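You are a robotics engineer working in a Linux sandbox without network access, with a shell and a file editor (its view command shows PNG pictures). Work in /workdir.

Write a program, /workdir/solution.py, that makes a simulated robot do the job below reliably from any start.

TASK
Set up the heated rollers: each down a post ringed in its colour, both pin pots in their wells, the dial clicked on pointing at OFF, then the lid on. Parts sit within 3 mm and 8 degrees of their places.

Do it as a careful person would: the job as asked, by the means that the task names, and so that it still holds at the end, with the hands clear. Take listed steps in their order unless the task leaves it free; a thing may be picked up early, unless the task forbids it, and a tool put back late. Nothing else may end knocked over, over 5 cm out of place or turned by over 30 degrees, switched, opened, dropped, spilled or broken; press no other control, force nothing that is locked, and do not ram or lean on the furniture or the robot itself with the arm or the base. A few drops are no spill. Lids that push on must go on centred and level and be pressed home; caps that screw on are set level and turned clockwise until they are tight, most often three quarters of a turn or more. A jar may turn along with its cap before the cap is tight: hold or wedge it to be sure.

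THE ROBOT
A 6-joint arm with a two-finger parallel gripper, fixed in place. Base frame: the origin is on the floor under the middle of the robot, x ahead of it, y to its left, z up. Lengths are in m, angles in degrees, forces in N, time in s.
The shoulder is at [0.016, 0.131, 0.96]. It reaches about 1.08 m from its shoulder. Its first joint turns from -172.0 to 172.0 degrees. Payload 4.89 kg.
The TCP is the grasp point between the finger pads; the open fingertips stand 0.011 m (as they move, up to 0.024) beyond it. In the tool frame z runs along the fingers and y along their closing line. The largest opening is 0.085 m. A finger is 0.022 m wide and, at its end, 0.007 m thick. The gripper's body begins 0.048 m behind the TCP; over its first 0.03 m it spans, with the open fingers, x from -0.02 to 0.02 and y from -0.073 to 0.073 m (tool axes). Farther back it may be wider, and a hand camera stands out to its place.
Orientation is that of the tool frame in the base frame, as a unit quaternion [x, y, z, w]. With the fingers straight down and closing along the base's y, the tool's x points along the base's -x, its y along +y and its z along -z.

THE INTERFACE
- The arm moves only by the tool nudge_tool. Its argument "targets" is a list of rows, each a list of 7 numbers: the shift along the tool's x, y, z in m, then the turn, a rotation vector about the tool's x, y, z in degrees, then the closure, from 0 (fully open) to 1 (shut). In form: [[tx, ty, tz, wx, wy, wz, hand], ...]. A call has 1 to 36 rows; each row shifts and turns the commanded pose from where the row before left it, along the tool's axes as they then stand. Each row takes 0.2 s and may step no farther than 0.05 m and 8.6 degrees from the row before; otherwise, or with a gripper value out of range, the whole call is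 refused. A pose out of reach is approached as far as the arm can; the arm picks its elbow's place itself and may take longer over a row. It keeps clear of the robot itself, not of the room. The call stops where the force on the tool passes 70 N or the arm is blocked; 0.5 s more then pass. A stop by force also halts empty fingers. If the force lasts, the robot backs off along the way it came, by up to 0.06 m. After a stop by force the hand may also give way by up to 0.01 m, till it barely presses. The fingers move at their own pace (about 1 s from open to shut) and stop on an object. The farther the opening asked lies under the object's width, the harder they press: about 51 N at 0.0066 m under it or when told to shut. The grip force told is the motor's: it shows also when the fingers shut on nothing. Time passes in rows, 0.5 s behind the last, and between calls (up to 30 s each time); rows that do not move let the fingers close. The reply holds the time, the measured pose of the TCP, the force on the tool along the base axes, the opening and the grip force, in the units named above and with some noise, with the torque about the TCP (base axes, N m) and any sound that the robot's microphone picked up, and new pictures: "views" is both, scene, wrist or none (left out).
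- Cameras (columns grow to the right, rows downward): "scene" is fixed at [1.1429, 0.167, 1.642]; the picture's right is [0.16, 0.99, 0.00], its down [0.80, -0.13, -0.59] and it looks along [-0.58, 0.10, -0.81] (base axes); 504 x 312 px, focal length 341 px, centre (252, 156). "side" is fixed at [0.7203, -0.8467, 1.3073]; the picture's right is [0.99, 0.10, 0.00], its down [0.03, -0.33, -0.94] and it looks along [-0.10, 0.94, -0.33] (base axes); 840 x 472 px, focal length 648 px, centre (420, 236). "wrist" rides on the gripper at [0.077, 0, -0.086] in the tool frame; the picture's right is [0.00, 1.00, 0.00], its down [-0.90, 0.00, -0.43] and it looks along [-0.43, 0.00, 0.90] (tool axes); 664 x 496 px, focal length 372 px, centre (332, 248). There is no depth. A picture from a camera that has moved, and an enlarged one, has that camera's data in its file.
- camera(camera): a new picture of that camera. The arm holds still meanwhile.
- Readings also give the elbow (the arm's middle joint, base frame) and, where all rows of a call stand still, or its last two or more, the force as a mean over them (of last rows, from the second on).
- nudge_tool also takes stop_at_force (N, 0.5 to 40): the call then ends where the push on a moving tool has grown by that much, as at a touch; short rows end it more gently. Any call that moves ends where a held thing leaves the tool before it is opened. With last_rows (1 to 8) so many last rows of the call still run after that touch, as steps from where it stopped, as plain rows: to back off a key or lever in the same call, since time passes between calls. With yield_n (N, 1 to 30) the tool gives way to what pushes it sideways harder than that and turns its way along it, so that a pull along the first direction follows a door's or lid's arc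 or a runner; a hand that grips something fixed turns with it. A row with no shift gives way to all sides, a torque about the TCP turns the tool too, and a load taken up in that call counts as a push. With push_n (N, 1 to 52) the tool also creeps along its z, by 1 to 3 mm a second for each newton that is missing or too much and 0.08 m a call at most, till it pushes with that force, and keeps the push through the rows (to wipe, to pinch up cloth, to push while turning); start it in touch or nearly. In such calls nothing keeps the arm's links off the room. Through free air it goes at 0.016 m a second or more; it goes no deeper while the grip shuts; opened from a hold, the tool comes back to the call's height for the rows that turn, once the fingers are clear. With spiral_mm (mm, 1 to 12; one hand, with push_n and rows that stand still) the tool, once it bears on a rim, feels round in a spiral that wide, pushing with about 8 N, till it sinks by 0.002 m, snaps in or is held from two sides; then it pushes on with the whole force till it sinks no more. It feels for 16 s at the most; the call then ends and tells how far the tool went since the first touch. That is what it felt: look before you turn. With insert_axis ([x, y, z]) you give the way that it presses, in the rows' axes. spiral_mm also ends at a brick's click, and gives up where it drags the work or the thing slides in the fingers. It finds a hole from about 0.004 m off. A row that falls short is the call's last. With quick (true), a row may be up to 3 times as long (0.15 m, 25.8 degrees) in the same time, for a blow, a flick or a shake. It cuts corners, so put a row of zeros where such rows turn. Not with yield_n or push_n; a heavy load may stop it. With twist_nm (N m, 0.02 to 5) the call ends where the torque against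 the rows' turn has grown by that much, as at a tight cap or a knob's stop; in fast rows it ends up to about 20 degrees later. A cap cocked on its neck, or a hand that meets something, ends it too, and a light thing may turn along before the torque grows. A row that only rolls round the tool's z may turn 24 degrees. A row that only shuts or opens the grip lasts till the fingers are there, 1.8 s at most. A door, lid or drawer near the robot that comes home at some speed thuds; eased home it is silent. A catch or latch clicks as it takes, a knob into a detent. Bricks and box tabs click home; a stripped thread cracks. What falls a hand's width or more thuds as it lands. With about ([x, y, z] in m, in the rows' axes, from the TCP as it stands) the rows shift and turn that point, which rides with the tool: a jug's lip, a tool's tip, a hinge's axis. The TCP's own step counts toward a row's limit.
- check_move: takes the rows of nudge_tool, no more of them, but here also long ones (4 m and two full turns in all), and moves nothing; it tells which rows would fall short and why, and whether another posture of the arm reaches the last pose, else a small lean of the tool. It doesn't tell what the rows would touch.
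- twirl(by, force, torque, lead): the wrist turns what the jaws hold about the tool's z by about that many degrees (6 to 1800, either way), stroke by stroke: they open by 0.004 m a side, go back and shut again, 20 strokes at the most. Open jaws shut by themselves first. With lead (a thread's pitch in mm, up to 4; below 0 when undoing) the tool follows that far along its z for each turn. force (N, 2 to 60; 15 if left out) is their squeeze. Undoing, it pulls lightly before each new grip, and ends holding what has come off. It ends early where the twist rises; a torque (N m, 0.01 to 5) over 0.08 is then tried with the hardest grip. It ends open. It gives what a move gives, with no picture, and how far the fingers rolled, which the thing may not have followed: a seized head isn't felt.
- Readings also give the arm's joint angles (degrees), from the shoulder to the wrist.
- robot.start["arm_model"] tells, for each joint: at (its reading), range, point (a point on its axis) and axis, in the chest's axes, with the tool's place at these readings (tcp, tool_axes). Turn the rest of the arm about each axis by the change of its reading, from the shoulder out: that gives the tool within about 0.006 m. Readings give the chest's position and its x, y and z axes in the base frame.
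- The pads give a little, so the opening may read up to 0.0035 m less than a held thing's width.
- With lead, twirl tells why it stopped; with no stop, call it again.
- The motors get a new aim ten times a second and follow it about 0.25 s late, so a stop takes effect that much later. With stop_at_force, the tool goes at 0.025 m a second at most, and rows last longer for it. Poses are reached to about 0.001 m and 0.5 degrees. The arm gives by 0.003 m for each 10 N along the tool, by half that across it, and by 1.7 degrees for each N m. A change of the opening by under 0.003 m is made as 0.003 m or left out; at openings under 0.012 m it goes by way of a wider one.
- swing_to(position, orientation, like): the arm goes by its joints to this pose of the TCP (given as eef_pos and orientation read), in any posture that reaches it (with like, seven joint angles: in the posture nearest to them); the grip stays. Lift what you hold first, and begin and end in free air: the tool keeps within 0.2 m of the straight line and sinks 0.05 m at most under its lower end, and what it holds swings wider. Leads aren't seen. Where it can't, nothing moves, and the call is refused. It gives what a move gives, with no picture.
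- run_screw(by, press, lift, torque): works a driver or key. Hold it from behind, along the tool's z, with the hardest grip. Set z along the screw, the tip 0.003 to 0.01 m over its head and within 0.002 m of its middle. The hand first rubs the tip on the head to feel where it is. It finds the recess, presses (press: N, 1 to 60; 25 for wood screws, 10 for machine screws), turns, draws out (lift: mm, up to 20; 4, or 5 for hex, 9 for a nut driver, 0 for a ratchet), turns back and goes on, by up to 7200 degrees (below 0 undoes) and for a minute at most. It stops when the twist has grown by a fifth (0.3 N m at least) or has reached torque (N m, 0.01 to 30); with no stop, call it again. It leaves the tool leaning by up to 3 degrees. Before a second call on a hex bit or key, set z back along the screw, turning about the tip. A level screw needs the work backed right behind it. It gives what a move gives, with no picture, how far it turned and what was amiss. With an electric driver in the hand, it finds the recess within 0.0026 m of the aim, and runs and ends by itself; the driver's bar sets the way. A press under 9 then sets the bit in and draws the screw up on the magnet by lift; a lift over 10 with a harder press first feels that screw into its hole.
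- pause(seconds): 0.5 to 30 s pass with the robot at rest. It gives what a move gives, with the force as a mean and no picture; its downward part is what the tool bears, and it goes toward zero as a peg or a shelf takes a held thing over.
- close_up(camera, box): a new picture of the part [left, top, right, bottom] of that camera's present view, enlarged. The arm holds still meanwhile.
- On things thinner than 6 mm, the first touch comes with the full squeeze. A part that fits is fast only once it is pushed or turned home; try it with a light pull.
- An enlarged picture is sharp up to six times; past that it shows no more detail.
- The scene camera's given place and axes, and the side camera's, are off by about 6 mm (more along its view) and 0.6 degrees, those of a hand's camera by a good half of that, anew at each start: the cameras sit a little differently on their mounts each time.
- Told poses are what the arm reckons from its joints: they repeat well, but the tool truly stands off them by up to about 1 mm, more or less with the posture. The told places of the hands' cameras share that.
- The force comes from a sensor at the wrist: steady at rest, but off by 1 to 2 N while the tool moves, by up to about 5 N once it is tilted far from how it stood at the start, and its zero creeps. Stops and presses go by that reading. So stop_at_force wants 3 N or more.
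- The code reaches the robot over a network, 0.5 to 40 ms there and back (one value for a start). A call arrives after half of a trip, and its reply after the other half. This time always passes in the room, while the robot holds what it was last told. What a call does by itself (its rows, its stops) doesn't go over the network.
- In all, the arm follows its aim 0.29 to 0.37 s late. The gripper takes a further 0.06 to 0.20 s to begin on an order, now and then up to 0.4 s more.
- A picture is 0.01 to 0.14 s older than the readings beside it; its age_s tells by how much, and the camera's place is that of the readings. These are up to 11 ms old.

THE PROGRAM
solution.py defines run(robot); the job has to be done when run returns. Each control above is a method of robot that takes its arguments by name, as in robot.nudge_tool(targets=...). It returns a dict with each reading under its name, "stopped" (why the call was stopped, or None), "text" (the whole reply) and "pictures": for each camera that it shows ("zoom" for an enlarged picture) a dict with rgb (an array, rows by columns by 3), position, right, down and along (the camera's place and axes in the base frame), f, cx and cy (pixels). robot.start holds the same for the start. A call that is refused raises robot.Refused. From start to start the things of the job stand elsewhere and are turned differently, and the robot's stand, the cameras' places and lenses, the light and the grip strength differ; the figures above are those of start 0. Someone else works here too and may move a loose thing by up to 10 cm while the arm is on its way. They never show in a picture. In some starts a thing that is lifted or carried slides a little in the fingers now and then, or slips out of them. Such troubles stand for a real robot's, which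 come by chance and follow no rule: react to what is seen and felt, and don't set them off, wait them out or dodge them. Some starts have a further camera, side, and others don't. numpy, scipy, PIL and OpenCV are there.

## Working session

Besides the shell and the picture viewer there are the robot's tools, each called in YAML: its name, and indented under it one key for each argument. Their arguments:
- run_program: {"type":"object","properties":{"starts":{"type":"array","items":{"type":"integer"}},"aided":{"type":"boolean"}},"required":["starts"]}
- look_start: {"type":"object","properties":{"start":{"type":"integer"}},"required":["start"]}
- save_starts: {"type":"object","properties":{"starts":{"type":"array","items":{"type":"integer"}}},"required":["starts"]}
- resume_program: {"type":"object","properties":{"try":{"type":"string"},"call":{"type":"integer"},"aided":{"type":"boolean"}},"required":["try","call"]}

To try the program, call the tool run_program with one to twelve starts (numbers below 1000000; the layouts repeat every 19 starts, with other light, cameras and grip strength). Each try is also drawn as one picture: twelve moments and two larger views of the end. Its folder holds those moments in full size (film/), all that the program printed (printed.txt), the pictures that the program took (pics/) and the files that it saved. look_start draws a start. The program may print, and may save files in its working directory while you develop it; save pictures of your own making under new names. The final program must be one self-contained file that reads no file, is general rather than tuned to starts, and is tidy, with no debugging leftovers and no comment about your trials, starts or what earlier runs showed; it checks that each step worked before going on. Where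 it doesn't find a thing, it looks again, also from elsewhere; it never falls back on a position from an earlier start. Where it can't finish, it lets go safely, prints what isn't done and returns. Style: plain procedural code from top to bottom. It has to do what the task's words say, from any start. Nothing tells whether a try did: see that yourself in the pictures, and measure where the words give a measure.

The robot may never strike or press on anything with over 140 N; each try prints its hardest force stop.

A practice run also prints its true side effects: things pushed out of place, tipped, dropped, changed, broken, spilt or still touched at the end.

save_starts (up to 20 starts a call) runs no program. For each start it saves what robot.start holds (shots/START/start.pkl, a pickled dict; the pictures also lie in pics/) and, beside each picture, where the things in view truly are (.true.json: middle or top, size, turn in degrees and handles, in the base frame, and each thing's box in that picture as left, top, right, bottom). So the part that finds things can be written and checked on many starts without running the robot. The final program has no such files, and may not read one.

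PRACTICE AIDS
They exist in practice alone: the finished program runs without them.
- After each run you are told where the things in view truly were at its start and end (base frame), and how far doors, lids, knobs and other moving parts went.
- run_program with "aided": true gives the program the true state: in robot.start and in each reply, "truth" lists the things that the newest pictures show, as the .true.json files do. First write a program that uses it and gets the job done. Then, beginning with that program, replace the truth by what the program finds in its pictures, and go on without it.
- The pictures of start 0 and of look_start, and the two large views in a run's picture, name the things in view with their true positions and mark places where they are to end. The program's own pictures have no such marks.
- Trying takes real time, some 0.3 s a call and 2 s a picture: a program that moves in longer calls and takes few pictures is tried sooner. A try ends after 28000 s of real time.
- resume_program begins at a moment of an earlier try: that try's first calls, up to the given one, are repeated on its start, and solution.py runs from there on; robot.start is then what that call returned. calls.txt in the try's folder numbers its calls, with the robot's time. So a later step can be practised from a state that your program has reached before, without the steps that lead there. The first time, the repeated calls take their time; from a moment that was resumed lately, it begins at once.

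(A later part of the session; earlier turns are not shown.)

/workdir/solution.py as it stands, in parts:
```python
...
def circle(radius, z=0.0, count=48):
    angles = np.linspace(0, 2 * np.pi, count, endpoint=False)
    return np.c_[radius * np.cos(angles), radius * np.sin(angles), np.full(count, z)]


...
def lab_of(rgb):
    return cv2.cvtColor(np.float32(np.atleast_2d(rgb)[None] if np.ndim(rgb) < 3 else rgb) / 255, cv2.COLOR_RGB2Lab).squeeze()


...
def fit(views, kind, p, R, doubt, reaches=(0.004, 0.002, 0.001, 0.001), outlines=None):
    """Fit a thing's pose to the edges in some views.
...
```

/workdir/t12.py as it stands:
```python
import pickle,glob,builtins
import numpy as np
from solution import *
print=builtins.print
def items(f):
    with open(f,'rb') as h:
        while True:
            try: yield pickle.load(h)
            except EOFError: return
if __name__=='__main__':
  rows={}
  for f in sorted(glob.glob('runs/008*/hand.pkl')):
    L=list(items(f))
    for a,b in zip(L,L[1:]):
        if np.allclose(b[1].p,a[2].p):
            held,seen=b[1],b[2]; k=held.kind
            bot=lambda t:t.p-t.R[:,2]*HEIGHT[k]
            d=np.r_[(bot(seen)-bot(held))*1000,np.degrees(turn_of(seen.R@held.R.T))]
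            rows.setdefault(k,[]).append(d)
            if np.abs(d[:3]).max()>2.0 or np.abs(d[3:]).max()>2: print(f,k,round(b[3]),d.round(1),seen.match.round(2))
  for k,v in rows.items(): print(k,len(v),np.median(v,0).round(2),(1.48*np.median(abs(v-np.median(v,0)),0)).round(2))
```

View /workdir/v/a.png

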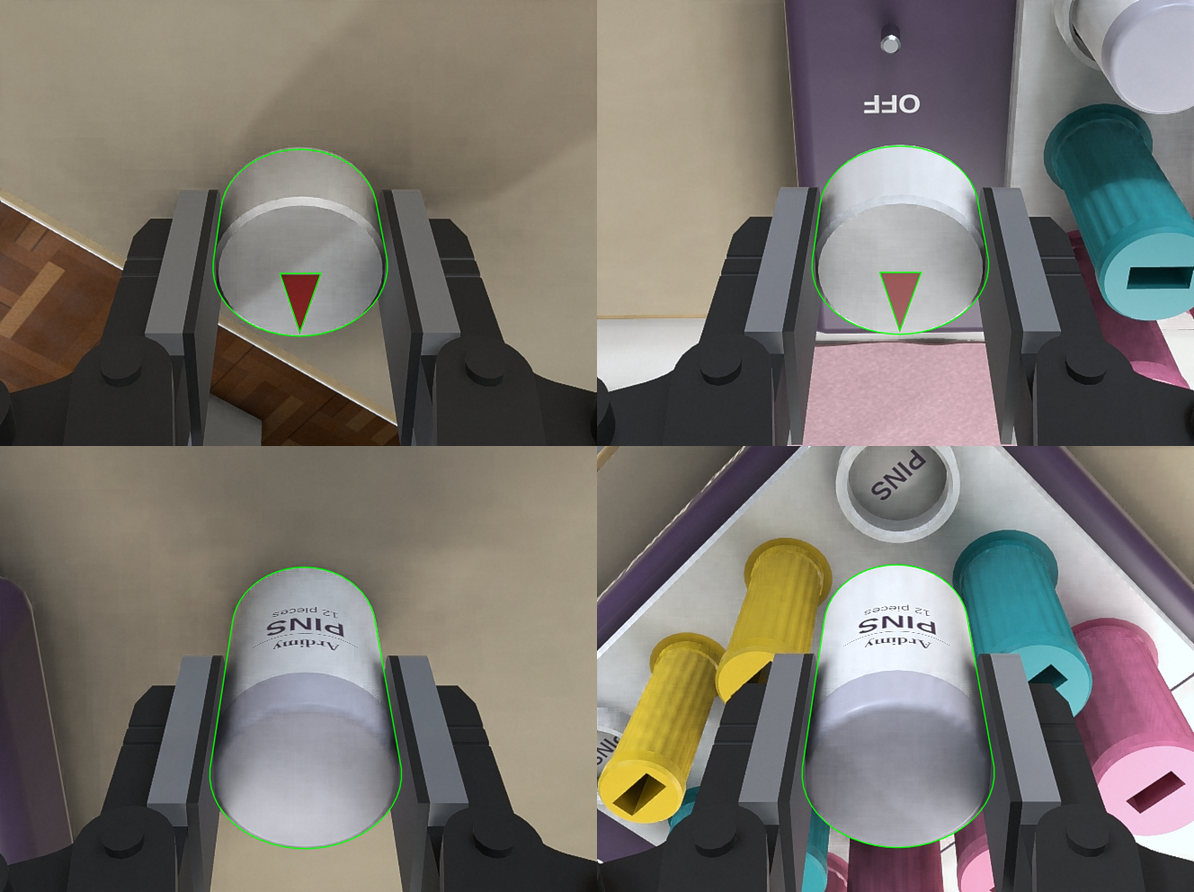

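View /workdir/v/b.png

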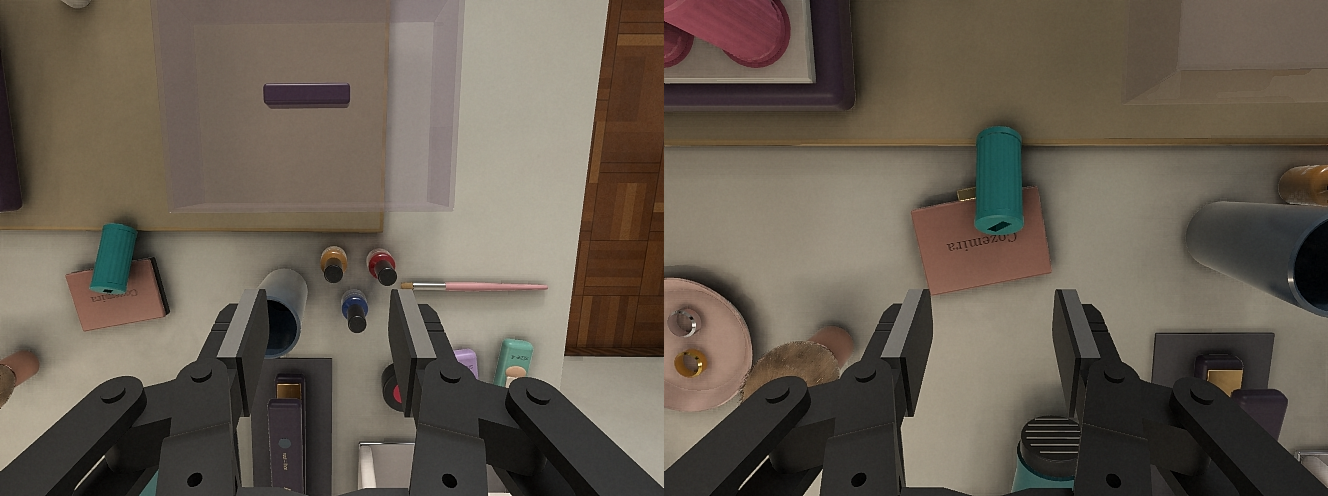

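```bash
cd /workdir
cat > t14.py <<'E'
from t12 import *
import solution as m
def load(kind):
    out=[]
    for f in sorted(glob.glob('runs/008*/hand.pkl')):
        for a in items(f):
            if a[1].kind==kind:
                a[0].rgb=np.float32(a[0].rgb); a[0].lab=lab_of(a[0].rgb); out.append(a)
    return out
if __name__=='__main__':
  D=load('dial'); old=m.shape_of
  for h,ct,cb,r in [(.017,.0008,0,.015),(.016,.0008,.0008,.015),(.016,.0012,.0012,.015),(.016,.0012,0,.015),(.017,.0012,.0012,.015),(.016,.001,.001,.015),(.016,.0015,.0015,.015)]:
    def sh(kind):
        s=old(kind); body=np.vstack([circle(r-ct,0),circle(r,-ct),circle(r,cb-h),circle(r-cb,-h)])
        return [(body,None,None),s[1]]
    m.shape_of=sh
    R=[]
    for v,held,seen,*_ in D:
        f=m.fit([v],'dial',seen.p,seen.R,[.004]*3+[.1]*3)
        R.append(np.r_[f.p*1000,np.degrees(np.arcsin(f.R[:2,2])),f.match])
    print(h,ct,cb,np.median(R,0).round(2),np.std(R,0).round(2)[:5])
E
python3 t14.py
```

```text
0.017 0.0008 0 [-0.27 -0.1  10.53 -1.25 -0.05  0.74  1.  ] [0.46 0.37 0.46 0.41 0.29]
0.016 0.0008 0.0008 [ 1.48 -0.09  8.36 -2.43  0.06  0.7   1.  ] [0.66 0.37 0.7  0.3  0.75]
0.016 0.0012 0.0012 [ 2.15 -0.11  7.58 -1.63 -0.3   0.65  1.  ] [0.75 0.38 0.8  0.35 0.86]
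0.016 0.0012 0 [ 1.17 -0.11  8.75 -0.93 -0.    0.69  1.  ] [0.53 0.37 0.53 0.2  0.5 ]
0.017 0.0012 0.0012 [ 1.31 -0.11  8.54 -1.11 -0.01  0.7   1.  ] [0.54 0.37 0.55 0.19 0.54]
0.016 0.001 0.001 [ 1.76 -0.11  8.   -1.98 -0.16  0.68  1.  ] [0.72 0.38 0.76 0.29 0.69]
0.016 0.0015 0.0015 [ 2.7  -0.1   6.78 -1.09 -0.05  0.65  1.  ] [0.87 0.38 0.95 0.39 0.8 ]
```

```bash
cd /workdir && sed -i 's/for h,ct,cb,r in \[.*\]:/for h,ct,cb,r in [(.017,.0012,0,.015),(.017,.0015,0,.015),(.0165,.0015,0,.015),(.016,.0015,0,.015),(.0175,.0015,0,.015),(.0175,.0015,.0005,.015),(.018,.0015,.001,.015)]:/' t14.py && python3 t14.py; grep -h -A3 "^dial" runs/00[678]*/log.txt | grep above; python3 - <<'E'
import json,glob
for f in sorted(glob.glob('/workdir/shots/0/**/*scene.true.json',recursive=True)):
    d=json.load(open(f))
    L=d if isinstance(d,list) else d.get('things',d)
    for t in L:
        if any(k in str(t.get('name','')) for k in ('dial','pot','case')): print(t)
E
```

```text
0.017 0.0012 0 [ 0.21 -0.1   9.98 -0.17 -0.07  0.73  1.  ] [0.45 0.36 0.47 0.29 0.31]
0.017 0.0015 0 [ 0.54 -0.1   9.56  0.54 -0.07  0.73  1.  ] [0.44 0.37 0.49 0.23 0.34]
0.0165 0.0015 0 [ 1.   -0.11  8.99  0.13 -0.09  0.72  1.  ] [0.48 0.37 0.5  0.18 0.4 ]
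0.016 0.0015 0 [ 1.42 -0.12  8.44 -0.2  -0.13  0.71  1.  ] [0.53 0.37 0.55 0.17 0.53]
0.0175 0.0015 0 [ 0.1  -0.1  10.12  0.89 -0.02  0.78  1.  ] [0.43 0.37 0.46 0.28 0.26]
0.0175 0.0015 0.0005 [ 0.54 -0.1   9.56  0.54 -0.07  0.73  1.  ] [0.44 0.37 0.49 0.23 0.34]
0.018 0.0015 0.001 [ 0.54 -0.1   9.56  0.54 -0.07  0.73  1.  ] [0.44 0.37 0.49 0.23 0.34]
  above [1. 1.] [1. 1.] [0.6954 0.2402 0.7773] -27.7
  above [1.   0.99] [1.   0.98] [0.6149 0.1378 0.7764] 89.5
  above [1. 1.] [1. 1.] [0.6815 0.1656 0.7762] -4.8
  above [0.99 1.  ] [1. 1.] [0.7871 0.1749 0.7767] -97.4
  above [0.98 1.  ] [1. 1.] [0.6436 0.1543 0.7766] -163.6
  above [1. 1.] [0.98 1.  ] [0.6832 0.1083 0.777 ] -131.2
  above [0.96 1.  ] [0.92 1.  ] [0.5867 0.0676 0.7764] -103.5
  above [0.94 1.  ] [1. 1.] [0.5522 0.0939 0.7765] 12.3
{'name': 'pin pot', 'centre': [0.415, 0.432, 0.79], 'size': [0.03, 0.03, 0.045], 'yaw': -45.0, 'tilt': 0, 'foot_top_z': [0.768, 0.813], 'box': [283, 112, 293, 127]}
{'name': 'pin pot', 'centre': [0.805, 0.065, 0.79], 'size': [0.03, 0.03, 0.045], 'yaw': -137.0, 'tilt': 0, 'foot_top_z': [0.768, 0.813], 'box': [179, 240, 193, 257]}
{'name': 'heat dial', 'centre': [0.72, 0.076, 0.776], 'size': [0.03, 0.03, 0.017], 'yaw': 6.0, 'tilt': 0, 'foot_top_z': [0.768, 0.785], 'box': [183, 214, 194, 227]}
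{'name': 'roller case', 'centre': [0.61, 0.341, 0.811], 'size': [0.3, 0.18, 0.087], 'yaw': -45.0, 'tilt': 0, 'foot_top_z': [0.768, 0.855], 'box': [220, 127, 323, 226]}
```

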